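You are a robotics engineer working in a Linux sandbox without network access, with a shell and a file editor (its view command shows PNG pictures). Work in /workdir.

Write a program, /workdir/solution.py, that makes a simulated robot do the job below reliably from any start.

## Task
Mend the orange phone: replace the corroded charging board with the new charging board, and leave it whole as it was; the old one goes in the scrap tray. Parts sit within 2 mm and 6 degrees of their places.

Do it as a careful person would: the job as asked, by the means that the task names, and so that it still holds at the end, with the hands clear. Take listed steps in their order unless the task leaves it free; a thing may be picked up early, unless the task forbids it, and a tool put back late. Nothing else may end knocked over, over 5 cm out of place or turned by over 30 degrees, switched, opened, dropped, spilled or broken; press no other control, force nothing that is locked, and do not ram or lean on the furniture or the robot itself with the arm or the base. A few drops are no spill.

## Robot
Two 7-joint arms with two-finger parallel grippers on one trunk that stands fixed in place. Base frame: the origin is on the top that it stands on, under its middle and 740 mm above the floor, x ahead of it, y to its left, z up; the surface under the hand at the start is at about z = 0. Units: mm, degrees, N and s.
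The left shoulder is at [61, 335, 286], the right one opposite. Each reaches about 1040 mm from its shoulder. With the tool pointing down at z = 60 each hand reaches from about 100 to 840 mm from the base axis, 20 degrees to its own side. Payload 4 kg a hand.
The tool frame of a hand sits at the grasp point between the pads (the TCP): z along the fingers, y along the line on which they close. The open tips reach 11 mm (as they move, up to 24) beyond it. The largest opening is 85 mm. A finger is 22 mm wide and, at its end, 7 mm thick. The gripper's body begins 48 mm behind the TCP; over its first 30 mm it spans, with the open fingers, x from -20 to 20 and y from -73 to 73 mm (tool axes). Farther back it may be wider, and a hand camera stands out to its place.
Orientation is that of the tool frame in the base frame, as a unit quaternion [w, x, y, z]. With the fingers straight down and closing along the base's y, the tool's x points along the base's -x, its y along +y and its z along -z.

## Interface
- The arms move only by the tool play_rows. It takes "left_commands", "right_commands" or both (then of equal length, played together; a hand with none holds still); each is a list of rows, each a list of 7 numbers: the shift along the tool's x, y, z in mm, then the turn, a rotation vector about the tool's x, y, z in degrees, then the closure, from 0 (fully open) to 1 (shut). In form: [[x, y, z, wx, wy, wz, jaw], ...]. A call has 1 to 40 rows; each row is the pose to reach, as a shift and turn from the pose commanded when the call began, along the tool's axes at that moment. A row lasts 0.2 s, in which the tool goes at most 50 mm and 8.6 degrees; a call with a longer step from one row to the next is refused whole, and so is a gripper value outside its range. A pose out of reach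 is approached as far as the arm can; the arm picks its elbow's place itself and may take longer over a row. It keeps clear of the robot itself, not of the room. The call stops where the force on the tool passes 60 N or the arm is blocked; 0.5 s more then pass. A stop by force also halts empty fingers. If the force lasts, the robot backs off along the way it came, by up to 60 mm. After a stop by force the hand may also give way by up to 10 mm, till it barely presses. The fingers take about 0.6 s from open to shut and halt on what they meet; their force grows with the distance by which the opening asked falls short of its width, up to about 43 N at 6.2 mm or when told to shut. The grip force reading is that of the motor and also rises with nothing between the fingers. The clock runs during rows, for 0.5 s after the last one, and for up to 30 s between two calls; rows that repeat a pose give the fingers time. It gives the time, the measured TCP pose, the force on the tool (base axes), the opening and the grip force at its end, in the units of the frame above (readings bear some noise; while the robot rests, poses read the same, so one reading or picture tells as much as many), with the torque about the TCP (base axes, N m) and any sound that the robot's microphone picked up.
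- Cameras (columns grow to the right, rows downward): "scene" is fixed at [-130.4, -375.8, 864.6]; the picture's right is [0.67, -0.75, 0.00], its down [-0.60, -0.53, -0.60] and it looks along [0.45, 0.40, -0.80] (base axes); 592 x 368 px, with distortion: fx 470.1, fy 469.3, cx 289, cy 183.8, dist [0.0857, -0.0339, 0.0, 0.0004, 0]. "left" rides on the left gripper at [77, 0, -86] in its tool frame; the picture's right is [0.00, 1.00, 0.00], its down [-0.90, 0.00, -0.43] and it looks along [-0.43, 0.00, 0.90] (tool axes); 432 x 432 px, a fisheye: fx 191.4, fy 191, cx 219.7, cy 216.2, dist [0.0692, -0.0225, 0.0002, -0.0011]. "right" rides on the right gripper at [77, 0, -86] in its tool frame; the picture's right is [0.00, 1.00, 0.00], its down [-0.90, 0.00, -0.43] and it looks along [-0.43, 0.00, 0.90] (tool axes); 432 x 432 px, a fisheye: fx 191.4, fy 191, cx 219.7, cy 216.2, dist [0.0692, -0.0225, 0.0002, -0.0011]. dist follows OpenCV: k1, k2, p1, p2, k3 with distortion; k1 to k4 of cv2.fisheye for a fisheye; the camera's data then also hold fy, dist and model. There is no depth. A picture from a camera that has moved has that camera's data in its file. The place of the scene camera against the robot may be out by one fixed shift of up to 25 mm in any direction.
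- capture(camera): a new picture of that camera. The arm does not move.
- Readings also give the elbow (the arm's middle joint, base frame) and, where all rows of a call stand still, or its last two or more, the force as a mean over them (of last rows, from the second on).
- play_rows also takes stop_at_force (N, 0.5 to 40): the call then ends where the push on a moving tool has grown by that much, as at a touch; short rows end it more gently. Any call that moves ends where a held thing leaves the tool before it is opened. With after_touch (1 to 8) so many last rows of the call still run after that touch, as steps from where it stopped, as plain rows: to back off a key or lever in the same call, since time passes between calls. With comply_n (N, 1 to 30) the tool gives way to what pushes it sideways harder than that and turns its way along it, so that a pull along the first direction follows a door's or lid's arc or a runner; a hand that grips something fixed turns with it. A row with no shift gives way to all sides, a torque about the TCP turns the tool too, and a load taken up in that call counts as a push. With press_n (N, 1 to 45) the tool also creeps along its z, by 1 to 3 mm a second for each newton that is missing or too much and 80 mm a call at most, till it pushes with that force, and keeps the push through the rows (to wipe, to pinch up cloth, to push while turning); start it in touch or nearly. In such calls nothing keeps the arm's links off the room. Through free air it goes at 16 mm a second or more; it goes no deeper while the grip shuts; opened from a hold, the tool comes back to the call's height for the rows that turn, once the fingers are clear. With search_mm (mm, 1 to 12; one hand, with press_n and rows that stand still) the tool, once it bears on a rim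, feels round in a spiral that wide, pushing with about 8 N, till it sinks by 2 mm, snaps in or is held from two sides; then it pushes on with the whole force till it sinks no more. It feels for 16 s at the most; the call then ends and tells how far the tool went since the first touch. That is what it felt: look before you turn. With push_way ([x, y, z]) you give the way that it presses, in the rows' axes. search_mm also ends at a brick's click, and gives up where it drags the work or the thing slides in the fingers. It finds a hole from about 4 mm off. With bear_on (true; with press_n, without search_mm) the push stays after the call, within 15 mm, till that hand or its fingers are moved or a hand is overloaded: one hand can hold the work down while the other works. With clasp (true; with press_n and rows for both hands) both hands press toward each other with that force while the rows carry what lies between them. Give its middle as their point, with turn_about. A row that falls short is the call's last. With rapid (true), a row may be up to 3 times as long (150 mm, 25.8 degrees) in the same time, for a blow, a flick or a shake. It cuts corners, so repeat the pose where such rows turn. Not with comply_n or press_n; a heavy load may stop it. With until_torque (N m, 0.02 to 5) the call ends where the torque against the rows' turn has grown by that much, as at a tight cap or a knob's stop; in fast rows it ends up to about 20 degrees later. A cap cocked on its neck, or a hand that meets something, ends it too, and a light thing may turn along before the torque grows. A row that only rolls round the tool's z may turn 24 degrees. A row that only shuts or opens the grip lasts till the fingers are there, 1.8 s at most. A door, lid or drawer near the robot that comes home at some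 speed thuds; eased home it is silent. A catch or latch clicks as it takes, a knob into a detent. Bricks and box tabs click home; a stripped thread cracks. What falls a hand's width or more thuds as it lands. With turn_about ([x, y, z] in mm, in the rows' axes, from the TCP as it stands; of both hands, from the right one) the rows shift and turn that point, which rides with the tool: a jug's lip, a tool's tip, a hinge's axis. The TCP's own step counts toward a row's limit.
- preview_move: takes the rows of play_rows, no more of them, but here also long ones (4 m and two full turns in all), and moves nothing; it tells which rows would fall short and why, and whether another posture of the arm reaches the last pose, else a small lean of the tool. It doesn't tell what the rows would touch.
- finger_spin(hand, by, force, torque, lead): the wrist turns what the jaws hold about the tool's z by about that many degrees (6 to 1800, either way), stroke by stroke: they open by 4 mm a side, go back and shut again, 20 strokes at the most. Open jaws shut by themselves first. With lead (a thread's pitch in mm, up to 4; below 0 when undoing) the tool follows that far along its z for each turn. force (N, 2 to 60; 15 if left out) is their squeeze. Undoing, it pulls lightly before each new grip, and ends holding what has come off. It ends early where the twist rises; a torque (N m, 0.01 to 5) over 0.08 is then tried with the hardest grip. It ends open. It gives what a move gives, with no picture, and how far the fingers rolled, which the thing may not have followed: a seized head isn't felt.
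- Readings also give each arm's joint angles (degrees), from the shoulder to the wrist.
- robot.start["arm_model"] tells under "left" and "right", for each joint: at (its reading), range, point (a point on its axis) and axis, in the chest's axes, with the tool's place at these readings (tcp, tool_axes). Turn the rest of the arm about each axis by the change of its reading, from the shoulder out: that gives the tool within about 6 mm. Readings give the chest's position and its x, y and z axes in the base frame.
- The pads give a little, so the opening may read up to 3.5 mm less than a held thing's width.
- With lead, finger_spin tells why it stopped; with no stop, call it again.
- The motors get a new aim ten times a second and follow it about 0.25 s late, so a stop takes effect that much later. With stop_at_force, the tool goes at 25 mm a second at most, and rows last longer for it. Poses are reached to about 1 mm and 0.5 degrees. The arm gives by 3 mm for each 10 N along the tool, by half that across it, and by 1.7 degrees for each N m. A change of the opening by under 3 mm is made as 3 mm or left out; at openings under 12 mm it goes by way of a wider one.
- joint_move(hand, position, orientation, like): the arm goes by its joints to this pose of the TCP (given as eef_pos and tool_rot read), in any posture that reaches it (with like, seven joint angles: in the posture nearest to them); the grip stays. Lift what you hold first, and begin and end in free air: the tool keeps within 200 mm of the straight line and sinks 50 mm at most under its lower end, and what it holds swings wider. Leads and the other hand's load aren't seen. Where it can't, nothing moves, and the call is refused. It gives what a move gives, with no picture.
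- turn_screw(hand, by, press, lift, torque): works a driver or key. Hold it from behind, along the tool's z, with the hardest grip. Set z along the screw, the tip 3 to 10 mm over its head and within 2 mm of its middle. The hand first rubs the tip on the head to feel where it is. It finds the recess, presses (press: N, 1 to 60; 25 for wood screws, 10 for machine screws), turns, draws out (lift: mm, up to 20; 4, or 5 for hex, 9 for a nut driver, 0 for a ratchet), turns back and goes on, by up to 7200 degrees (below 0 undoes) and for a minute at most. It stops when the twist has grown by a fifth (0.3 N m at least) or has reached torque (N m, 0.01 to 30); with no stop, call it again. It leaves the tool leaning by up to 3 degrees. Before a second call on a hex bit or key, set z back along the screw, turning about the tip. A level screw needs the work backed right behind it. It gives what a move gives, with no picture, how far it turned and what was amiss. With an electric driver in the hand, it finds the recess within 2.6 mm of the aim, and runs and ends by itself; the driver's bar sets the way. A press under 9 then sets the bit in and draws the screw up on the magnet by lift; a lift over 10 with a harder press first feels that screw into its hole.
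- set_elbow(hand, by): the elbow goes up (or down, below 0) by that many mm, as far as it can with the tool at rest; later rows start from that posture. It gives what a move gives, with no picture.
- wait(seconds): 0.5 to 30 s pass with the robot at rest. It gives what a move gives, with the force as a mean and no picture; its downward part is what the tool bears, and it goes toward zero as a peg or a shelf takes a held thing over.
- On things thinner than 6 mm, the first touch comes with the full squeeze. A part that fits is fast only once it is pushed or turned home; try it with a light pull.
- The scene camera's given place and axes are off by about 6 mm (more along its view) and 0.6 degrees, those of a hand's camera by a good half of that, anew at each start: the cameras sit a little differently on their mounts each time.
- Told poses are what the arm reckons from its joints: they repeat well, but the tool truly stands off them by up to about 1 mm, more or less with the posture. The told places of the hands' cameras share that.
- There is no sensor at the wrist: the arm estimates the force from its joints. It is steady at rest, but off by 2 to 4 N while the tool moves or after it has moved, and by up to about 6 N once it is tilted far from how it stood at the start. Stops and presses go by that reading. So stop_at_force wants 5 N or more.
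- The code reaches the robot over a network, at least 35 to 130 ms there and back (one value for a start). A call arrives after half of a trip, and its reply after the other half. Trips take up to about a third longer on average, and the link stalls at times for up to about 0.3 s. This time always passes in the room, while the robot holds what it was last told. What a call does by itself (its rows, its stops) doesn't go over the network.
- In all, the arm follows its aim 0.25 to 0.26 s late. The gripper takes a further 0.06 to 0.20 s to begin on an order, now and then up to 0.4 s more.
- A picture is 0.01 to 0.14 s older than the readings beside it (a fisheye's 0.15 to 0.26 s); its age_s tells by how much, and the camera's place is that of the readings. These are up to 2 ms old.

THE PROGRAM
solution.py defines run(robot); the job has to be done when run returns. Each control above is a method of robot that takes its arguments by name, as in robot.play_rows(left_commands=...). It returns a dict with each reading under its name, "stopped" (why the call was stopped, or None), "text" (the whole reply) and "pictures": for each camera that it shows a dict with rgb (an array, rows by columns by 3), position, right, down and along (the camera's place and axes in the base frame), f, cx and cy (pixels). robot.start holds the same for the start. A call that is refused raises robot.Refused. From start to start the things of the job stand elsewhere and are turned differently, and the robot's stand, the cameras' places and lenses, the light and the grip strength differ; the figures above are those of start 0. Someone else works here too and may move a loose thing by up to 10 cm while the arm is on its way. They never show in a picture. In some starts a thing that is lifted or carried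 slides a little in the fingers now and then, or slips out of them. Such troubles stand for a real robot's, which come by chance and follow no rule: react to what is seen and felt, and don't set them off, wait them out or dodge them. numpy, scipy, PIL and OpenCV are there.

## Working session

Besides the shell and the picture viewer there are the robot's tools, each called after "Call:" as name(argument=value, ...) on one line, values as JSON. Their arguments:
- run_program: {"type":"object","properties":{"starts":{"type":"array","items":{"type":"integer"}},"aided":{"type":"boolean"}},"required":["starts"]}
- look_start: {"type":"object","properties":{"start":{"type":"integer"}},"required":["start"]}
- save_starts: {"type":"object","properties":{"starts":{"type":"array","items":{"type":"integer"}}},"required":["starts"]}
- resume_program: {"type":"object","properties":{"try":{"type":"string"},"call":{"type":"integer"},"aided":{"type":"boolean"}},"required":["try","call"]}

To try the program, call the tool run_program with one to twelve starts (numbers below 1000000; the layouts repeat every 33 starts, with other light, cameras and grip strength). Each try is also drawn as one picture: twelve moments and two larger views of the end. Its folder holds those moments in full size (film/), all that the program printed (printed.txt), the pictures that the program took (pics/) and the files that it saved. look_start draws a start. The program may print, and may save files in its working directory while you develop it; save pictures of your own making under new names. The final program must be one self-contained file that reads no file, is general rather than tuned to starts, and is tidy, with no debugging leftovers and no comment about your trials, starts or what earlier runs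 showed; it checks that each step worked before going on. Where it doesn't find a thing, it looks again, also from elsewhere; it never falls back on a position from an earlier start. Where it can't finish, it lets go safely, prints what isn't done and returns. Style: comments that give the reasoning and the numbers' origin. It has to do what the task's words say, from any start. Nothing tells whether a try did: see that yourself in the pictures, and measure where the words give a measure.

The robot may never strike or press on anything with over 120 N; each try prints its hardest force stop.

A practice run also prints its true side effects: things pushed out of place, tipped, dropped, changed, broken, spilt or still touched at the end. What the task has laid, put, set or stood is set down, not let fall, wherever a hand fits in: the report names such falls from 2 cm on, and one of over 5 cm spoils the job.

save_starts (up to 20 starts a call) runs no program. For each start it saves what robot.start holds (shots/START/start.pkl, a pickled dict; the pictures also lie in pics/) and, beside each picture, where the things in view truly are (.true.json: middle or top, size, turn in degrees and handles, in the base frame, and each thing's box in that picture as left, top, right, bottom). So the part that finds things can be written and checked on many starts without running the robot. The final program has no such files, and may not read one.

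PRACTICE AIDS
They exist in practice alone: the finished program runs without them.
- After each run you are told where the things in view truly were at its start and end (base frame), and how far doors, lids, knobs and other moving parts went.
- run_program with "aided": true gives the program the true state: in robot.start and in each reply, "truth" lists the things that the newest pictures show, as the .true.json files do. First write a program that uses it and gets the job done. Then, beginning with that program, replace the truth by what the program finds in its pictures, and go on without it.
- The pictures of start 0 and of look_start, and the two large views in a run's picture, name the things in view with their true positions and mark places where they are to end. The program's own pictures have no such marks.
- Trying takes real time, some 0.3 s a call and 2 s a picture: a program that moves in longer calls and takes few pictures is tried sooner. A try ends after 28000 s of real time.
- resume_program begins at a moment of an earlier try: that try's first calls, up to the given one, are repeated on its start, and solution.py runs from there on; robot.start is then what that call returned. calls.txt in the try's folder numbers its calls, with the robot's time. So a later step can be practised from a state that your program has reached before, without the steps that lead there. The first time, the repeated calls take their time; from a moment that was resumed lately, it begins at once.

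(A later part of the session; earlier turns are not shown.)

```bash
cd /workdir && python rep.py 025 13 | uniq
```

```text
== 025_start15 FAIL [386 673] END
    DROP loudspeaker box [178. 85. 43.] [([179.0, 90.0, 17.0], 0.0, 0, [15.0, 19.0])]
    examine #17 loudspeaker box [178. 90.2 17. -0.1 -0. -0. ]
    examine #30 new board None
    DROP new board [126. -63. 64.] [([103.0, -66.0, 19.0], 1.0, 18, [10.0, 28.0])]
    examine #37 new board [105.6 -64.5 16.9 5. 2.8 14.4]
    new board: the fingers closed to 6.1 mm
    confirm #39 score 0.26 d [ 1.3 0.3 -0. -0.2 -0. 0. ] new board [
    examine #42 new board [106.2 -71.6 11.5 -1.5 1. 0.5]
    new board: the fingers are stopped before they reach it
    loudspeaker box: it doesn't come free
== 025_start17 FAIL [282 465] END
    DROP coil plate [176. 123. 42.] [([178.0, 128.0, 10.0], 0.0, 13, [4.0, 16.0])]
    examine #13 coil plate [177.7 128.6 10.5 0.1 -0.4 12.5]
    DROP loudspeaker box [187. 173. 43.] [([190.0, 177.0, 17.0], 0.0, 0, [15.0, 19.0])]
    examine #20 loudspeaker box [188.6 177.1 17. 0.2 -0. -0. ]
    DROP corroded board [ 217. -111. 51.] [([223.0, -107.0, 6.0], -27.0, 0, [4.0, 8.0])]
    examine #28 corroded board [ 226. -109.6 5.9 -27.1 -8. -0. ]
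    DROP new board [129. -27. 64.] [([120.0, -45.0, 12.0], 37.0, 0, [10.0, 14.0])]
    examine #37 new board [123.5 -42.6 11.5 37.7 0.1 -1.3]
    DROP new board [ 99. -94. 49.] [([104.0, -94.0, 2.0], 30.0, 0, [0.0, 4.0])]
    examine #40 new board [107.4 -92.1 2.3 32.7 -10.1 -3.8]
    new board: stopped in row 2 (left hand): the force on the tool passed its limit at 60 N (the readings are from after the stop); the commanded pose is 
    confirm #41 score 0.85 d [ 1.3 1.3 -0. 3.1 -0. 0. ] new board [
    new board: the fingers closed to 0.0 mm
== 025_start19 FAIL [431 677] END
    DROP coil plate [178. -21. 64.] [([177.0, -21.0, 39.0], 0.0, 12, [33.0, 46.0])]
    examine #13 coil plate [177.8 -19.6 40.8 0.2 -0.3 -17. ]
    DROP loudspeaker box [204. 181. 43.] [([205.0, 183.0, 15.0], 0.0, 0, [13.0, 17.0])]
    examine #20 loudspeaker box [204.9 183.1 17. 0. 0. -0. ]
    DROP corroded board [176. -87. 65.] [([125.0, -124.0, 2.0], 121.0, 0, [0.0, 4.0])]
    examine #28 corroded board [ 123.1 -120.6 0.9 118.9 4.7 -7.2]
    DROP new board [ 106. -138. 42.] [([104.0, -133.0, 6.0], -10.0, 9, [0.0, 12.0])]
    examine #41 new board [ 107.3 -134. 5.7 -8.9 0.3 -8. ]
    DROP new board [ 86. -163. 49.] [([95.0, -170.0, 13.0], -6.0, 14, [5.0, 21.0])]
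    examine #44 new board [ 98.9 -170.5 12.2 -6.5 5.3 -13.4]
    DROP loudspeaker box [145. -30. 64.] [([149.0, -32.0, 35.0], -1.0, 38, [29.0, 40.0])]
    examine #53 loudspeaker box [ 149.5 -31.1 37.2 -178.7 -1.1 5.2]
    loudspeaker box: the hand does not get there
== 025_start22 FAIL [222 366] END
    DROP coil plate [178. 10. 64.] [([178.0, 10.0, 38.0], 0.0, 0, [37.0, 39.0])]
    examine #13 coil plate [178.2 10.1 38.7 -0.2 -0. 0. ]
    DROP loudspeaker box [180. 144. 43.] [([182.0, 151.0, 17.0], 0.0, 0, [15.0, 19.0])]
    examine #20 loudspeaker box [181.2 151.1 17. 0. 0. -0. ]
    DROP corroded board [176. -70. 50.] [([171.0, -76.0, 2.0], -19.0, 0, [0.0, 4.0])]
    examine #28 corroded board [174.3 -77.3 1.2 -20.2 -11. 0.5]
    DROP new board [109. -35. 64.] [([57.0, -30.0, 1.0], 4.0, 166, [-3.0, 6.0])]
    examine #41 new board None
    examine #44 new board None
    examine #48 new board None
    Stopped: the new board can't be found
== 025_start23 FAIL [343 596] END
    DROP coil plate [178. 92. 42.] [([177.0, 89.0, 12.0], 0.0, 15, [5.0, 19.0])]
    examine #13 coil plate [177.5 89.3 12.5 -0.4 0.1 14.7]
    DROP corroded board [ 207. -118. 58.] [([202.0, -109.0, 22.0], 3.0, 23, [10.0, 33.0])]
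    examine #26 corroded board [ 206.3 -108.5 22.3 5. -7. -24.9]
    corroded board: the fingers closed to 6.1 mm
    confirm #27 score 0.71 d [ 0.4 -3.7 -0. -0.8 -0. -0. ] corroded bo
    examine #30 corroded board [ 206.1 -111.4 21.4 4.9 -6.8 -25.2]
    DROP loudspeaker box [169. 56. 42.] [([165.0, 49.0, 5.0], -1.0, 7, [0.0, 10.0])]
    examine #46 loudspeaker box [166.3 48.9 6.6 0.2 0.8 4.6]
    loudspeaker box: the fingers closed to 45.9 mm
    loudspeaker box: the fingers are stopped before they reach it
    loudspeaker box: the fingers closed to 45.2 mm
== 025_start24 FAIL [178 320] END
    DROP back cover [160. 1. 69.] [([168.0, 32.0, 13.0], 0.0, 15, [0.0, 26.0])]
    examine #10 back cover [168. 33.3 17.8 0.1 0.8 -11.9]
    DROP coil plate [178. 55. 42.] [([178.0, 63.0, 6.0], 0.0, 0, [5.0, 7.0])]
    examine #16 coil plate [178.7 63.4 6.8 -0.6 -0.2 -0.6]
    coil plate: the fingers closed to 45.6 mm
    coil plate: the fingers closed to 44.8 mm
    coil plate: the fingers closed to 45.2 mm
    coil plate: the fingers closed to 45.6 mm
    coil plate: the fingers closed to 45.2 mm
    coil plate: the fingers closed to 45.6 mm
    Stopped: the coil plate doesn't get to its place
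== 025_start25 FAIL [164 279] END
    DROP coil plate [177. -2. 64.] [([182.0, 36.0, 7.0], 0.0, 14, [0.0, 13.0])]
    examine #13 coil plate [182.5 36.5 9.6 0.1 0.3 -12.3]
    coil plate: the fingers closed to 45.6 mm
    coil plate: the fingers closed to 45.2 mm
    coil plate: the fingers closed to 45.6 mm
    coil plate: the fingers closed to 45.2 mm
    coil plate: the fingers closed to 46.0 mm
    coil plate: the fingers closed to 45.6 mm
    coil plate: the fingers closed to 45.2 mm
    Stopped: the coil plate doesn't get to its place
== 025_start26 FAIL [54 106] END
    DROP back cover [142. 62. 69.] [([133.0, 74.0, 14.0], 20.0, 5, [5.0, 22.0])]
    examine #10 back cover [132.7 75. 19.6 19.5 -0.5 -8. ]
    back cover: the fingers closed to 16.8 mm
    Stopped: stopped in row 4 (right hand): the held thing left the tool; the commanded pose is now the measured one
== 025_start27 FAIL [420 689] END
    DROP back cover [149. 18. 69.] [([147.0, 11.0, 28.0], 30.0, 33, [-1.0, 56.0])]
    examine #10 back cover [146.7 12.4 31.5 27.7 2.2 -26.7]
    DROP loudspeaker box [179. 94. 43.] [([180.0, 98.0, 17.0], 0.0, 0, [15.0, 19.0])]
    examine #20 loudspeaker box [178.9 97.9 17. 0.6 -0. 0. ]
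    DROP corroded board [170. -93. 65.] [([168.0, -94.0, 12.0], 2.0, 0, [10.0, 14.0])]
    examine #28 corroded board None
    examine #30 corroded board [171.7 -93.4 11.1 2.7 1.1 -2.8]
    corroded board: the fingers closed to 5.9 mm
    confirm #32 score 0.52 d [-2.7 4.7 0. 9. -0. 0. ] corroded bo
    examine #35 corroded board [ 172.4 -107.2 10.2 2.4 -2.7 19.4]
    DROP new board [130. -56. 65.] [([116.0, -43.0, 30.0], 21.0, 15, [23.0, 37.0])]
    examine #48 new board [120.5 -41.8 29.7 19.9 -12. -2.7]
    new board: the fingers closed to 6.6 mm
== 025_start28 FAIL [175 286] END
    DROP back cover [ 70. 140. 47.] [([64.0, 146.0, 6.0], 82.0, 0, [0.0, 12.0])]
    examine #10 back cover [ 63.5 145.4 12. 81.4 -0. -0. ]
    DROP coil plate [178. 7. 64.] [([177.0, 29.0, 8.0], -8.0, 15, [0.0, 17.0])]
    examine #15 coil plate [176.8 29.4 9.5 -7.4 -1.3 -14.3]
    coil plate: the fingers closed to 44.9 mm
    coil plate: the fingers closed to 45.2 mm
    Stopped: the coil plate doesn't get to its place
== 025_start29 FAIL [268 462] END
    DROP back cover [118. 67. 69.] [([105.0, 71.0, 14.0], 54.0, 11, [0.0, 29.0])]
    examine #10 back cover [105.8 70.5 19.4 55.3 -4.4 -2.3]
    DROP corroded board [ 208. -162. 50.] [([206.0, -169.0, 26.0], 0.0, 66, [4.0, 48.0])]
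    examine #26 corroded board [ 209.3 -171.1 14.3 -2. -0.5 30.1]
    DROP new board [117. -93. 64.] [([115.0, -89.0, 12.0], 13.0, 0, [10.0, 14.0])]
    examine #34 new board [119.5 -88.3 12.7 14.4 -0.7 -2.7]
    new board: stopped in row 1 (left hand): the held thing left the tool; the commanded pose is now the measured one
    examine #37 new board [120.5 -94.5 12. 16.8 0.6 -2.1]
    DROP new board [ 83. -154. 49.] [([88.0, -157.0, 7.0], 31.0, 0, [5.0, 9.0])]
    examine #40 new board [ 91.7 -154.9 6.9 31.1 1.1 0.1]
    new board: the fingers are stopped before they reach it
    new board: the fingers closed to 43.2 mm
== 025_start30 FAIL [237 390] END
    DROP coil plate [177. 130. 42.] [([172.0, 127.0, 10.0], 15.0, 13, [1.0, 18.0])]
    examine #13 coil plate [172.4 127.1 10.7 14.4 -1.6 12.6]
    DROP corroded board [163. -36. 65.] [([159.0, -57.0, 10.0], 0.0, 19, [0.0, 20.0])]
    examine #26 corroded board [163.9 -57.2 9.7 -1.2 -3. 19. ]
    corroded board: the fingers are stopped before they reach it
    Stopped: the corroded board doesn't get to its place/workdir/rep.py:15: DeprecationWarning: 'count' is passed as positional argument
  if b.startswith('examine') and (b.endswith('None') or 'new' not in b or any('DROP new' in o for o in out)): out.append(re.sub(r'\[.*?\]','',b,1))
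```

```bash
cd /workdir; cat mk.sh; wc -l p*.py devhook.py; cat p1_geom.py p2_model.py
```

```text
cd /workdir; cat p1_geom.py p2_model.py p3_view.py p4_find.py p5_arm.py p6_job.py devhook.py > solution.py; [ -n "$1" ] && echo "$1" >> solution.py; python -c "import solution"
   83 p1_geom.py
   90 p2_model.py
  205 p3_view.py
  114 p4_find.py
  131 p5_arm.py
  383 p6_job.py
   66 devhook.py
 1072 total
from dataclasses import dataclass

import cv2
import numpy as np
from scipy.ndimage import gaussian_filter1d, map_coordinates
from scipy.spatial.transform import Rotation

inv, norm = np.linalg.inv, np.linalg.norm


# ------------------------------------------------------------------ poses (4 x 4 matrices)

def pose(x=0, y=0, z=0, yaw=0, pitch=0, roll=0):
    matrix = np.eye(4)
    matrix[:3, :3] = Rotation.from_rotvec([roll, pitch, yaw], degrees=True).as_matrix()
    matrix[:3, 3] = x, y, z
    return matrix


def apply(matrix, points):
    return np.asarray(points, float) @ matrix[:3, :3].T + matrix[:3, 3]


def yaw_of(matrix):
    return np.degrees(np.arctan2(matrix[1, 0], matrix[0, 0]))


def tilt_of(matrix):
    return np.degrees(np.arccos(np.clip(matrix[2, 2], -1, 1)))


def level(matrix, z=None):
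    """The same place and heading with the tilt taken out, at height z if that is given."""
    return pose(*matrix[:2, 3], matrix[2, 3] if z is None else z, yaw_of(matrix))


def raised(matrix, by):
    return pose(z=by) @ matrix


def gap(start, end):
    """The shift and the turn (a rotation vector) from one pose to another, in base axes."""
    turn = Rotation.from_matrix(end[:3, :3] @ start[:3, :3].T).as_rotvec(degrees=True)
    return end[:3, 3] - start[:3, 3], turn


def moved(matrix, shift, turn):
    result = pose(*matrix[:3, 3] + shift)
    result[:3, :3] = pose(0, 0, 0, *turn[::-1])[:3, :3] @ matrix[:3, :3]
    return result


def line(start, end, step):
    """Poses from one pose to another, at most `step` mm apart and 8 degrees (8.6 are allowed)."""
    shift, turn = gap(start, end)
    count = int(max(norm(shift) / step, norm(turn) / 8)) + 1
    return [moved(start, shift * k / count, turn * k / count) for k in range(1, count + 1)]


def grid(x0, x1, y0, y1, z, step):
    x, y = np.meshgrid(np.linspace(x0, x1, round((x1 - x0) / step) + 1),
                       np.linspace(y0, y1, round((y1 - y0) / step) + 1))
    return np.stack([x, y, 0 * x + z], -1)


def within(frame, half_x, half_y, points):
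    """Which points lie over a rectangle that is centred on a frame."""
    return (np.abs(apply(inv(level(frame)), points)[..., :2]) < [half_x, half_y]).all(-1)


def solve(misfits, spread):
    """The numbers that make misfits(numbers) small (in pixels), each kept near zero by its
    spread. Misfits well over 0.4 px, twice the cameras' noise, are outliers and count little."""
    spread = np.asarray(spread, float)
    numbers = np.zeros(len(spread))
    for scale in (3, 1.5, 0.8, 0.4, 0.4, 0.4):
        now = misfits(numbers)
        slopes = np.stack([(misfits(numbers + step) - now) / 1e-3
                           for step in 1e-3 * np.eye(len(spread))], 1)
        weighted = slopes.T / (0.3 ** 2 * (1 + (now / scale) ** 2))
        numbers = numbers - np.linalg.solve(weighted @ slopes + np.diag(spread ** -2),
                                            weighted @ now + numbers / spread ** 2)
    return numbers


# ------------------------------------------------------------------ what things look like

# The way in which the colour (red, green, blue) changes from outside an edge to inside it.
BRIGHT, DARK, ANY = (0.58, 0.58, 0.58), (-0.58, -0.58, -0.58), (0, 0, 0)
WARM, COOL = (0.7, 0, -0.7), (-0.7, 0, 0.7)


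def box(x0, x1, y0, y1, colour, z=0, wall=0, corner=0.5, step=2.5):
    """Samples of a rectangle's edges. A sample is its place (3), its outward normal (3), its
    colour change (3) and the depth of the wall under it. Rounded corners are left out."""
    def along(low, high):
        count = max(2, round((high - low - 2 * corner) / step))
        return low + corner + (np.arange(count) + 0.5) * (high - low - 2 * corner) / count
    rows = [(x, y, z, side, 0, 0) for x, side in ((x0, -1), (x1, 1)) for y in along(y0, y1)]
    rows += [(x, y, z, 0, side, 0) for y, side in ((y0, -1), (y1, 1)) for x in along(x0, x1)]
    return np.array([(*row, *colour, wall) for row in rows], float)


def ring(x, y, radius, colour, count):
    angles = np.arange(count) * 2 * np.pi / count
    return np.array([(x + radius * c, y + radius * s, 0, c, s, 0, *colour, 0)
                     for c, s in zip(np.cos(angles), np.sin(angles))])


def holes(x, y, colour):
    return np.vstack([ring(x, y * side, 1.3, colour, 6) for side in (1, -1)])


@dataclass(eq=False)
class Part:
    """A part in its own frame: the origin lies in its top face between the places where the
    fingers take it, x points to the phone's camera end and z up."""
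    name: str
    width: float            # along y, where it is gripped
    length: tuple           # from, to along x
    thickness: float
    seat: np.ndarray        # its pose in the holder's frame
    outline: np.ndarray     # edge samples against whatever it lies on
    marks: np.ndarray       # edge samples within its own face
    depth: float            # how far below its top face the fingertips take it
    depth_in_phone: float
    play: float             # how much wider than it the fingers open

    @property
    def edges(self):
        return np.vstack([self.outline, self.marks])


GOLD_PLUG = box(-11.6, -8.4, -14, -10, WARM, z=0.7, corner=0.3, step=1.5)
SOCKET = (-13.4, -7.4, -3.8, 3.8)     # the USB socket, 3 mm high
BOARD_OUTLINE = box(-14, 6, -23, 23, ANY, wall=1, corner=2, step=3.5)

# The depths keep the fingertips above the lip of the phone's body (29.8 mm over the mat), and
# at the loudspeaker box above the board, which would else come along. A board lies just inside
# that lip, so for it the fingers open only so far that they come down on the lip, not beside it.
COVER = Part('back cover', 58, (-64, 64), 12, pose(0, 0, 40),
             box(-64.2, 64.2, -29, 29, WARM, wall=6, corner=9, step=8),
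             box(33.5, 60.5, 7.7, 22.5, COOL, z=1.2, corner=4),
             depth=8, depth_in_phone=8, play=10)
COIL = Part('coil plate', 48, (-44, 44), 1.7, pose(-9, 0, 38.7),
            box(-44, 44, -24, 24, DARK, wall=1.7, corner=3, step=8),
            np.vstack([ring(7, 0, 19, WARM, 20), ring(7, 0, 7, COOL, 8),
                       holes(-36, 17, ANY), holes(40.5, 20, ANY)]),
            depth=7.5, depth_in_phone=7.5, play=7)
SPEAKER = Part('loudspeaker box', 48, (-6, 6), 4, pose(-45, 0, 37),
               box(-6, 6, -24, 24, DARK, wall=4, corner=2.5, step=4),
               np.vstack([box(-4.9, 4.9, -8.35, 8.35, BRIGHT), holes(0, 17, DARK)]),
               depth=6.3, depth_in_phone=6.3, play=7)
OLD_BOARD = Part('corroded board', 46, (-14, 6), 1, pose(-45, 0, 33), BOARD_OUTLINE, GOLD_PLUG,
                 depth=5.5, depth_in_phone=4.2, play=4)
NEW_BOARD = Part('new board', 46, (-14, 6), 1, pose(-45, 0, 33), BOARD_OUTLINE,
                 np.vstack([GOLD_PLUG, box(*SOCKET, BRIGHT, z=3, step=1.5)]),
                 depth=5.5, depth_in_phone=4.2, play=4)
OVERTURNED = Part('corroded board', 46, (-14, 6), 4, pose(-45, 0, 33), BOARD_OUTLINE,
                  BOARD_OUTLINE, depth=5.5, depth_in_phone=5.5, play=10)
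BOARDS = (OLD_BOARD, NEW_BOARD, OVERTURNED)

# Heights over the mat: the tops of the foam rests, of the tray's floor and rim, and of the
# pins in the phone that the inner parts slip over.
REST_TOP, TRAY_FLOOR, TRAY_RIM, PIN_TOP = 13, 4, 24, 38.5

# The holder's frame lies on the mat under the phone's middle. Its four screws show a dark dot.
SCREWS = np.array([(87 * a, 52 * b, 11) for a in (1, -1) for b in (1, -1)], float)
# The dark pin holes in the links of the open fingers, in the hand's frame.
PIN_HOLES = np.array([(16.2, y * side - 0.17, z) for y, z in ((25.3, 63.7), (31.2, 56.8))
                      for side in (1, -1)])
# The camera in the hand's frame as the robot's data give it, in the camera's own axes.
LEVER = np.array([0, -32.3, -110.8])
```

```bash
cd /workdir; cat p3_view.py p4_find.py
```

```text
# ------------------------------------------------------------------ pictures

def tip_depth(opening):
    """How far the fingertips reach beyond the TCP: they swing on links of 57 mm, from 11 mm
    when open to 24 mm when shut."""
    return np.sqrt(57.15 ** 2 - max(0, opening / 2 - 5) ** 2) - 33.05 + 0.3 * min(1, opening / 46)


class View:
    """A picture of a hand's camera. The hand's frame is the tool frame with z turned up."""

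    def __init__(self, picture, hand, opening, mount, balance):
        self.picture, self.hand, self.opening = picture, hand, opening
        self.rgb = (picture['rgb'] * balance).astype(np.float32)
        self.axes = np.stack([picture[key] for key in ('right', 'down', 'along')], 1)
        self.camera = self.camera_for(mount)

    def camera_for(self, mount):
        """The camera's pose, given by how much it sits shifted and turned on its mount."""
        camera = np.eye(4)
        camera[:3, :3], camera[:3, 3] = self.axes, self.hand[:3, 3]
        return camera @ pose(0, 0, 0, *mount[3:]) @ pose(*(LEVER + mount[:3]))

    def pixels(self, points, camera=None):
        camera = self.camera if camera is None else camera
        x, y, z = np.moveaxis((np.asarray(points) - camera[:3, 3]) @ camera[:3, :3], -1, 0)
        radius = np.hypot(x, y) + 1e-9
        angle = np.arctan2(radius, z)
        picture = self.picture
        bent = angle * np.polyval([*picture['dist'][::-1], 1], angle ** 2) / radius
        return np.stack([picture['cx'] + picture['f'] * x * bent,
                         picture['cy'] + picture['fy'] * y * bent], -1)

    def colours(self, points):
        where = self.pixels(points).astype(np.float32)
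        return cv2.remap(self.rgb, where[..., 0], where[..., 1], cv2.INTER_CUBIC)

    def sees(self, points):
        """False for points outside the fisheye's circle or behind the gripper."""
        inside = norm(self.pixels(points) - (np.array(self.rgb.shape[:2]) - 1) / 2, axis=-1) < 208
        eye = apply(inv(self.hand), self.camera[:3, 3])
        ray = apply(inv(self.hand), points) - eye

        def crossing(x):
            share = np.minimum((x - eye[0]) / np.minimum(ray[..., 0], -1e-6), 1)
            return np.abs(eye[1] + share * ray[..., 1]), eye[2] + share * ray[..., 2]
        (front_y, front_z), (back_y, _) = crossing(12), crossing(-12)
        inner, tip = self.opening / 2, -tip_depth(self.opening)
        # A finger is 22 mm wide; it thickens from 7 mm at the tip toward its links.
        outer = inner + 9 + 0.45 * (front_z - tip)
        finger = (front_z > tip - 1) & (back_y > inner - 1) & (front_y < outer)
        return inside & ~((ray[..., 0] + eye[0] < 12) & (finger | (front_z > tip + 55)))

    def plan(self, frame, half, scale=1):
        """The plane z = 0 of a frame as seen square on, and the points behind its pixels."""
        steps = np.arange(-round(half * scale), round(half * scale) + 1) / scale
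        x, y = np.meshgrid(steps, steps, indexing='ij')
        points = apply(frame, np.stack([x, y, 0 * x], -1))
        return self.colours(points), points


def dot_depths(colours, clear):
    """Log brightness, and how much darker each pixel is than all that lies `clear` pixels
    round it: high on dark dots, but not on lines, edges or shadows."""
    grey = cv2.GaussianBlur(np.log(colours.mean(2).clip(0) + 10), (0, 0), 0.27 * clear)
    around = [np.roll(grey, (round(clear * np.cos(a)), round(clear * np.sin(a))), (0, 1))
              for a in np.arange(8) * np.pi / 4]
    return grey, np.min(around, 0) - grey


def find_dot(view, frame, reach, clear):
    """The pixel of a dark dot within `reach` mm of a frame's origin, or None."""
    scale, margin = 5, 25
    colours, points = view.plan(frame, reach + margin / scale, scale)
    grey, depth = dot_depths(colours, clear * scale)
    depth = depth[margin:-margin, margin:-margin]
    row, column = np.add(np.unravel_index(depth.argmax(), depth.shape), margin)
    near = np.s_[row - 6:row + 7, column - 6:column + 7]
    dark = (cv2.GaussianBlur(grey, (0, 0), 1.3 * scale) - grey)[near]
    weight = (dark - 0.5 * dark.max()).clip(0)
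    if depth.max() < 0.04 or not weight.any():
        return None
    return view.pixels(np.average(points[near].reshape(-1, 3), 0, weight.ravel()))


def find_screws(view, holder, reach):
    """Pairs of a screw's place in the holder's frame and its pixel."""
    found = [(screw, find_dot(view, holder @ pose(*screw), reach, 2.6))
             for screw in SCREWS[view.sees(apply(holder, SCREWS))]]
    return [pair for pair in found if pair[1] is not None]


def rough_mount(view):
    """The shift of the camera on its mount that puts all four pin holes on dark dots."""
    shifts = np.mgrid[-11:11:0.6, -11:11:0.6, -22:22:1.0].reshape(3, -1).T
    holes_seen = apply(view.hand, PIN_HOLES)[:, None] - shifts @ view.axes.T
    where = view.pixels(holes_seen, view.camera_for(np.zeros(6)))
    depth = map_coordinates(dot_depths(view.rgb, 6)[1], [where[..., 1], where[..., 0]], order=1)
    return np.r_[shifts[(depth.sum(0) + 4 * depth.min(0)).argmax()], 0, 0, 0]


def calibrate(views, holder):
    """The camera's offset on its mount and the holder's pose, from views with open fingers.
    The pin holes give the camera's place against the fingers, free of the arm's own errors;
    the screws give its turn. Returns None if too few of them agree."""
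    mount = rough_mount(views[0])
    for reach in (8, 2.5):
        for view in views:
            view.camera = view.camera_for(mount)
        screws = [(view, *pair) for view in views for pair in find_screws(view, holder, reach)]
        pins = [(view, point, find_dot(view, view.hand @ pose(*point, pitch=90), 2.5, 1.8))
                for view in views for point in PIN_HOLES]
        pins = [pin for pin in pins if pin[2] is not None]
        if not screws or not pins:
            return None

        def misfits(numbers):
            cameras = {view: view.camera_for(mount + numbers[:6]) for view in views}
            moved = holder @ pose(*numbers[6:])
            return np.concatenate(
                [view.pixels(apply(moved, at), cameras[view]) - seen for view, at, seen in screws]
                + [view.pixels(apply(view.hand, at), cameras[view]) - seen
                   for view, at, seen in pins])
        numbers = solve(misfits, [2, 2, 2, 0.4, 0.4, 0.4, 10, 10, 0.3, 5])
        good = np.abs(misfits(numbers)).reshape(-1, 2).max(1) < 1
        mount, holder = mount + numbers[:6], holder @ pose(*numbers[6:])
    for view in views:
        view.camera = view.camera_for(mount)
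    enough = min(good[:len(screws)].sum(), good[len(screws):].sum()) > 2 * len(views)
    return (mount, holder) if enough else None


def white_balance(views, holder):
    """Channel gains that make the holder's bare steel a neutral grey."""
    steel = apply(holder, [[(x, y, 10) for x in range(-60, 81, 10)] for y in (-52, 52)])
    grey = np.median(np.concatenate([view.colours(steel)[view.sees(steel)] for view in views]), 0)
    return grey.mean() / grey


def refine_holder(view, holder):
    """The holder as this view has it: the arm's small errors change with its posture."""
    screws = find_screws(view, holder, 3)
    if len(screws) < 2:
        return holder
    return holder @ pose(*solve(lambda numbers: np.concatenate(
        [view.pixels(apply(holder @ pose(*numbers), at)) - seen for at, seen in screws]),
        [0.6, 0.6, 0.1, 0.05]))


def silhouette(view, edges, at):
    """The samples' places in the part's frame: where a wall faces the camera, its foot."""
    eye = apply(inv(at), view.camera[:3, 3])
    facing = ((eye - edges[:, :3]) * edges[:, 3:6]).sum(1) > 0
    return edges[:, :3] - np.outer(facing * edges[:, 9], [0, 0, 1])


def match_edges(view, edges, at, reach):
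    """Looks across each edge sample for the step in colour that belongs there. Returns the
    visible samples, the pixels of their steps, their normals in the picture and the steps'
    steepness (grey levels per mm)."""
    points = silhouette(view, edges, at)
    visible = view.sees(apply(at, points))
    points, normals, colours = points[visible], edges[visible, 3:6], edges[visible, 6:9]
    if not len(points):
        return points, points[:, :2], points[:, :2], np.zeros(0)
    across = np.arange(-reach - 1.2, reach + 1.3, 0.2)
    tangents = np.cross(normals, [0, 0, 1])
    lines = points[:, None] + across[:, None] * normals[:, None]
    profile = np.mean([view.colours(apply(at, lines + side * tangents[:, None]))
                       for side in (-0.7, 0, 0.7)], 0)
    change = -gaussian_filter1d(profile, 2, axis=1, order=1) / 0.2
    steep = np.where(colours.any(1)[:, None], (change * colours[:, None]).sum(2),
                     norm(change, axis=2))
    # Of two steps, the nearer is preferred unless the other is clearly the steeper.
    best = (steep * (1 - 0.4 * (across / reach) ** 2))[:, 6:-6].argmax(1) + 6
    near = np.clip(best[:, None] + np.arange(-4, 5), 0, len(across) - 1)
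    weight = np.take_along_axis(steep, near, 1)
    peak = weight.max(1)
    weight = (weight - 0.7 * peak[:, None]).clip(1e-6)
    offset = (across[near] * weight).sum(1) / weight.sum(1)
    found = view.pixels(apply(at, points + offset[:, None] * normals))
    run = view.pixels(apply(at, points + tangents)) - view.pixels(apply(at, points - tangents))
    return points, found, run[:, ::-1] * [1, -1] / norm(run, axis=1)[:, None], peak


def fit(views, edges, guess, spread, reach=3):
    """Moves a pose from `guess` till the edges lie on those in the views; spread is its
    uncertainty (x, y, z, yaw, pitch, roll). Returns the pose and the share of edges that fit."""
    at = guess
    for span in (reach, min(reach, 2), 1.2):
        matches = [(view, *match_edges(view, edges, at, span)) for view in views]
        # The grain of the pictures makes steps of up to about 6 grey levels per mm.
        clear = np.concatenate([match[4] for match in matches]) > 7
        if clear.sum() < 6:
            return guess, 0

        def misfits(numbers):
            moved = guess @ pose(*numbers)
            return np.concatenate([((view.pixels(apply(moved, points)) - found) * normals).sum(1)
                                   for view, points, found, normals, _ in matches])[clear]
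        numbers = solve(misfits, spread)
        at = guess @ pose(*numbers)
    return at, (np.abs(misfits(numbers)) < 0.7).sum() / max(len(clear), len(edges) * 0.6)


# ------------------------------------------------------------------ finding things

def shares(colours):
    """Red, green and blue as shares of their sum: the same in light and shade."""
    return np.moveaxis(colours / (colours.sum(-1, keepdims=True) + 10), -1, 0)


def is_orange(colours):
    red, green, blue = shares(colours)
    return (red > 0.46) & (green - blue > 0.07)


def is_red(colours):
    red, green, blue = shares(colours)
    return (red > 0.47) & (green - blue < 0.06)


def is_pink(colours):
    red, green, blue = shares(colours)
    return (red - green > 0.06) & (blue - green > -0.02) & (red < 0.52) & (colours.sum(-1) > 130)


def is_mat(colours):
    red, _, blue = shares(colours)
    return blue - red > 0.1


def patches(view, test, around, z, half=260):
    """The patches of one colour on the plane at height z, largest first, as the pose (x along
    the longer side), length and width of the rectangle that each of them fills."""
    colours, points = view.plan(pose(*around[:2], z), half)
    mask = (test(cv2.GaussianBlur(colours, (0, 0), 1)) & view.sees(points)).astype(np.uint8)
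    found = []
    for contour in cv2.findContours(mask, cv2.RETR_EXTERNAL, cv2.CHAIN_APPROX_SIMPLE)[0]:
        (column, row), (along_y, along_x), angle = cv2.minAreaRect(contour)
        if cv2.contourArea(contour) > max(60, 0.75 * along_x * along_y):
            yaw = (90 - angle + 90 * (along_y > along_x)) % 180 - 90
            found.append((pose(*points[0, 0] + [row, column, 0], yaw),
                          max(along_x, along_y) + 1, min(along_x, along_y) + 1))
    return sorted(found, key=lambda patch: -patch[1] * patch[2])


def patch_of_size(view, test, around, z, length, width, slack):
    """The patch nearest in size. Side walls seen aslant make a patch larger, by up to slack."""
    fitting = [(abs(long - length) + abs(short - width), at)
               for at, long, short in patches(view, test, around, z)
               if -4 < long - length < slack and -4 < short - width < slack]
    return min(fitting, key=lambda pair: pair[0])[1] if fitting else None


def is_bare(view, spot):
    """Whether the cover would have nothing but mat under it there, with 4 mm to spare."""
    points = apply(spot, grid(-68, 68, -33, 33, 0, 2))
    return (is_mat(view.colours(points)) & view.sees(points)).mean() > 0.995


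def looks_like(view, part, at, close):
    """Tells boards from other rectangles, and in a close picture from each other. They are plain
    green from below and blue from above. The new one's socket is evenly bright (its grey
    scatters by 4 % at most), the corroded one's is stained (by 10 % or more)."""
    if part not in BOARDS:
        return True
    face = view.colours(apply(at, grid(-4, 3, -16, 16, 0, 4)))
    red, green, blue = shares(face)
    if part is OVERTURNED:
        return np.percentile(green - np.maximum(red, blue), 15) > 0.03
    if np.percentile(blue - red, 15) < 0.015:
        return False
    socket = view.colours(apply(at, grid(-12, -9, -2.5, 2.5, 3, 1.3))).mean(-1)
    if socket.std() > 0.07 * socket.mean():
        return part is OLD_BOARD or not close
    return (part is NEW_BOARD and socket.mean() > 1.15 * face.mean()) or not close


def search(view, part, around, z, half, count, apart):
    """The likeliest poses of a flat part at height z within `half` mm of a place: every place
    and heading is scored by how many of the part's edges find a step in colour there. Gives
    `count` poses, best first and `apart` mm from each other."""
    margin = int(max(norm(part.outline[:, :2], axis=1))) + 2
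    colours, points = view.plan(pose(*around[:2], z), half + margin)
    colours = cv2.GaussianBlur(colours, (0, 0), 0.8)
    slope = np.stack(np.gradient(colours, axis=(0, 1))) * view.sees(points)[..., None]
    responses = {}

    def response(colour, sector):
        if (colour, sector) not in responses:
            c, s = np.cos(sector * np.pi / 12), np.sin(sector * np.pi / 12)
            across, along = -c * slope[0] - s * slope[1], s * slope[0] - c * slope[1]
            step = (across @ np.float32(colour) - np.abs(along @ np.float32(colour)) if any(colour)
                    else norm(across, axis=2) - norm(along, axis=2))
            step = np.float32(step / 10).clip(0, 1)
            responses[colour, sector] = cv2.dilate(step, np.ones((3, 3)))
        return responses[colour, sector]

    size = 2 * half + 1
    best, heading = np.zeros((size, size), np.float32), np.zeros((size, size))
    for yaw in np.arange(0, 360, min(10, 200 / margin)):
        score = np.zeros_like(best)
        for edges, weight in ((part.outline, 2), (part.marks, 1)):
            places = np.round(apply(pose(yaw=yaw), edges[:, :3])).astype(int) + margin
            sectors = np.round((np.degrees(np.arctan2(edges[:, 4], edges[:, 3])) + yaw) / 15) % 24
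            for (row, column, _), sector, edge in zip(places, sectors, edges):
                score += response(tuple(edge[6:9]), sector)[
                    row:row + size, column:column + size] * weight / len(edges)
        heading[score > best] = yaw
        best = np.maximum(best, score)
    found = []
    for _ in range(count):
        row, column = np.unravel_index(best.argmax(), best.shape)
        found.append(pose(*points[row + margin, column + margin], heading[row, column]))
        cv2.circle(best, (int(column), int(row)), apart, 0, -1)
    return found
```

```bash
cd /workdir; cat p5_arm.py devhook.py
```

```text
# ------------------------------------------------------------------ one arm

class Trouble(Exception):
    """A step didn't work; the message tells what was seen or felt."""


class Lost(Trouble):
    """A thing isn't seen from any of the lookouts."""


FLIP = np.diag([1, -1, -1, 1])      # between the tool's frame and the hand's
CLEAR = 70                          # from this height on, even shut fingers pass over the phone


class Arm:
    """An arm that is moved by poses of its hand in the base frame."""

    def __init__(self, robot, side):
        self.robot, self.side = robot, side
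        self.sign = 1 if side == 'left' else -1
        self.jaw, self.heard, self.at_work = 0, '', False
        self.mount, self.balance = np.zeros(6), np.ones(3)
        self.holder = None      # the phone's holder as this arm's camera and joints have it
        self.grasp = None       # the held part's pose in the hand's frame
        self.held_width = 0
        self.read(robot.start)

    def read(self, reply):
        w, x, y, z = reply[f'{self.side}_tool_rot']
        tool = pose(*reply[f'{self.side}_eef_pos'])
        tool[:3, :3] = Rotation.from_quat([x, y, z, w]).as_matrix()
        self.hand = tool @ FLIP
        self.force = reply[f'{self.side}_force']
        self.opening = reply[f'{self.side}_grip_width']
        self.heard += str(reply.get('heard') or '')

    def play(self, goals, **options):
        """Plays a row for each pose. Returns whether a touch that was asked for ended it."""
        rows = []
        for goal in goals:
            step = FLIP @ inv(self.hand) @ goal @ FLIP
            rows.append(np.r_[np.concatenate(gap(pose(), step)), self.jaw].tolist())
        reply = self.robot.play_rows(**{f'{self.side}_commands': rows}, **options)
        self.read(reply)
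        if reply['stopped'] and 'as much as was asked' not in reply['stopped']:
            raise Trouble(reply['stopped'])
        return bool(reply['stopped'])

    def move(self, *goals, step=40):
        """Goes through these poses in straight lines and comes to rest."""
        rows = [row for start, end in zip((self.hand, *goals), goals)
                for row in line(start, end, step)]
        rows.append(goals[-1])
        for first in range(0, len(rows), 40):
            self.play(rows[first:first + 40])

    def settle(self, goal):
        """Comes within 0.35 mm sideways and 0.3 degrees of a pose. The arm ignores
        corrections under about 1 mm or 0.5 degrees, so each is made by way of a small detour."""
        for gain in [0.7, 0.5] + 13 * [0.4]:
            shift, turn = gap(self.hand, goal)
            askew = abs(turn[2]) > 0.3 or norm(turn[:2]) > 0.55
            if norm(shift[:2]) < 0.35 and abs(shift[2]) < 1 and not askew:
                return
            if norm(shift) > 3 or norm(turn) > 2:
                self.move(goal, step=10)
            else:
                aim = moved(self.hand, gain * shift, gain * turn * askew)
                self.play([aim @ pose(z=2.2, yaw=1.2 * askew), aim, aim])
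        if norm(gap(self.hand, goal)[0]) > 1.5:
            raise Trouble('the hand does not get there')

    def feel(self, by):
        """Goes up (or down, below 0) along the fingers at 5 mm a second, and returns whether
        something holds it back. The force reading errs by up to 6 N in free air, so a stop
        is set at 7 N and counts only if a second push gets no farther."""
        goal = self.hand @ pose(z=by)
        for _ in range(2 + int(abs(by)) // 40):
            rows = line(self.hand, goal, 1)
            if not self.play(rows[:40], stop_at_force=7) and len(rows) <= 40:
                break
        return norm(gap(self.hand, goal)[0]) > 2.5

    def open(self, width):
        self.jaw = float(np.clip(1 - width / 85, 0, 1))
        self.play([self.hand] * 2)

    def pinch(self, width):
        """Closes to 3 mm under a thing's width, about half the full squeeze, in steps just over
        the smallest that the fingers make: at one go they would hit a thin part with all of it."""
        for opening in np.arange(width - 3, self.opening - 2.9, 3.3)[::-1]:
            self.open(opening)

    def rise(self):
        self.move(level(self.hand, max(CLEAR, self.hand[2, 3])), step=15)

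    def reach(self, goal):
        """Goes to a pose over the top of all that lies on the mat."""
        self.move(*[level(at, max(CLEAR, at[2, 3])) for at in (self.hand, goal)], goal)

    def look(self, goal=None):
        """A picture from where the hand is or from that pose."""
        if goal is not None:
            self.reach(goal)
        picture = self.robot.capture(camera=self.side)['pictures'][self.side]
        return View(picture, self.hand, self.opening, self.mount, self.balance)

    def swing(self, goal, posture):
        x, y, z, w = Rotation.from_matrix((goal @ FLIP)[:3, :3]).as_quat()
        reply = self.robot.joint_move(hand=self.side, position=goal[:3, 3].tolist(),
                                      orientation=[w, x, y, z], like=posture)
        self.read(reply)
        if reply['stopped']:
            raise Trouble(reply['stopped'])

    def enter(self):
        """Swings in high over the work, with the camera on the far side of the hand: from
        there it looks back between the fingers, and nothing juts toward the robot's mast."""
        self.swing(pose(220, 60 * self.sign, 250), [60, 10, 0, 110, 0, 60, -60])
        self.at_work = True

    def park(self):
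        """Goes to its own side, out of the other arm's way and above the leaflet (265 mm)."""
        if self.at_work:
            self.reach(pose(220, 60 * self.sign, 250))
        else:
            self.move(level(self.hand, 340), pose(400, 330 * self.sign, 340, yaw_of(self.hand)))
        self.swing(pose(380, 330 * self.sign, 330, -90 * self.sign), [0, 0, 0, 100, 0, 80, 90])
        self.at_work = False


# ---- DEV HOOK
import pickle as _pk, sys as _sys, traceback as _tb
np.set_printoptions(precision=1, suppress=True, linewidth=200)
_N = {COVER: 'orange back cover', COIL: 'coil', SPEAKER: 'speaker', OLD_BOARD: 'corroded charging board', NEW_BOARD: 'new charging board'}
_S = dict(n=0, clock=0, truth=None, calls=0)
def _six(T): return np.r_[T[:3, 3], Rotation.from_matrix(T[:3, :3]).as_rotvec(degrees=True)[::-1]]
def _log(*a): print(f"[{_S['calls']} {_S['clock']:.0f}]", *a)
class _Robot:
    def __init__(s, r): s.r = r; s.start = r.start; s.Refused = r.Refused
    def __getattr__(s, k):
        def f(**kw):
            r = getattr(s.r, k)(**kw); _S['calls'] += 1; _S['clock'] = r.get('clock', _S['clock'])
            if k == 'capture': _S['truth'] = r.get('truth')
            if r.get('heard'): _log('HEARD', r['heard'])
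            return r
        return f
_look = Arm.look
def _look2(self, *g):
    v = _look(self, *g); _S['n'] += 1; who = _sys._getframe(1).f_code.co_name
    _pk.dump(dict(pic=v.picture, hand=v.hand, w=v.opening, mount=self.mount, balance=self.balance, holder=self.holder, grasp=self.grasp, truth=_S['truth']), open(f"{_S['n']:03}_{who.strip('<>')}.pkl", 'wb'))
    return v
Arm.look = _look2
_fit = fit
def fit(views, edges, guess, spread, reach=3):
    at, sc = _fit(views, edges, guess, spread, reach); who = _sys._getframe(1).f_code.co_name
    if who in ('confirm', 'gauge', 'pick'): _log(f"   {who} #{_S['n']} score {sc:.2f} d", _six(inv(guess) @ at))
    return at, sc
def _wrap(cls, name, after=None):
    f = getattr(cls, name)
    def g(self, *a, **k):
        r = f(self, *a, **k); after(self, r, *a); return r
    setattr(cls, name, g)
_wrap(Arm, 'feel', lambda s, r, by, *a: _log(f'   feel {by:.1f} {r}', _six(s.hand)[:4], 'F', np.array(s.force)))
_wrap(Job, 'locate', lambda s, r, arm, part: _log('LOC', part.name, _six(r), 'seat' if s.seated(arm, part, r) else '', _six(inv(arm.holder @ part.seat) @ r)[:4] if s.seated(arm, part, r) else ''))
_wrap(Job, 'examine', lambda s, r, arm, part, g: _log(f"   examine #{_S['n']}", part.name, _six(g), None if r is None else _six(r)))
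_wrap(Job, 'pick', lambda s, r, arm, part, at, f: _log('PICK', part.name, _six(arm.grasp), 'w', arm.opening, 'depth', round(arm.grasp[2, 3] + tip_depth(arm.held_width), 1)))
_wrap(Job, 'survey', lambda s, r, arm: _log('SURVEY', arm.side, _six(arm.holder), arm.mount))
_wrap(Job, 'find_rest', lambda s, r, arm, part: _log('REST', part.name, _six(r)[:4]))
_wrap(Job, 'find_tray', lambda s, r, arm: _log('TRAY', _six(r)[:4]))
INJECT = 0
_TN = {COVER: 'oran', COIL: 'coil', SPEAKER: 'loud', OLD_BOARD: 'corr', NEW_BOARD: 'new '}
_move = Arm.move; _done = set()
def _move2(self, *goals, step=40):
    fr = _sys._getframe(1)
    if INJECT and fr.f_code.co_name == 'carry' and len(goals) > 6:
        part = fr.f_locals['part']; key = (part, _sys._getframe(2).f_code.co_name == 'insert')
        rng = _S.setdefault('rng', np.random.default_rng(int(abs(_S['seed']) * 10) + SEED))
        if key not in _done and part in _TN:
            _done.add(key)
            if rng.random() < INJECT[_TN[part]]:
                rows = [row for a, b in zip((self.hand, *goals), goals) for row in line(a, b, step)]
                k = int(rng.uniform(0.1, 1) * len(rows)); self.play(rows[:k][:40]); j = self.jaw
                self.jaw = 1 - (self.opening + 5) / 85; self.play((rows[k:] + 2 * rows[-1:])[:2]); self.jaw = j; self.play([self.hand] * 3)
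                T = [t for c in (self.side, 'scene') for t in self.robot.capture(camera=c).get('truth') or [] if t['name'][:4] == _TN[part] and 'centre' in t][:1]
                print('DROP', part.name, rows[k - 1][:3, 3].round(), [(t['centre'], t['yaw'] + 90, t['tilt'], t['foot_top_z']) for t in T])
                raise Trouble('injected')
    _move(self, *goals, step=step)
Arm.move = _move2
_run = run
def run(robot):
    _S['seed'] = robot.start['left_eef_pos'][0] + robot.start['right_eef_pos'][1]
    try: _run(_Robot(robot))
    except Exception: print(_tb.format_exc()[-700:])
    _log('END'); print('\n' * 3000)
```

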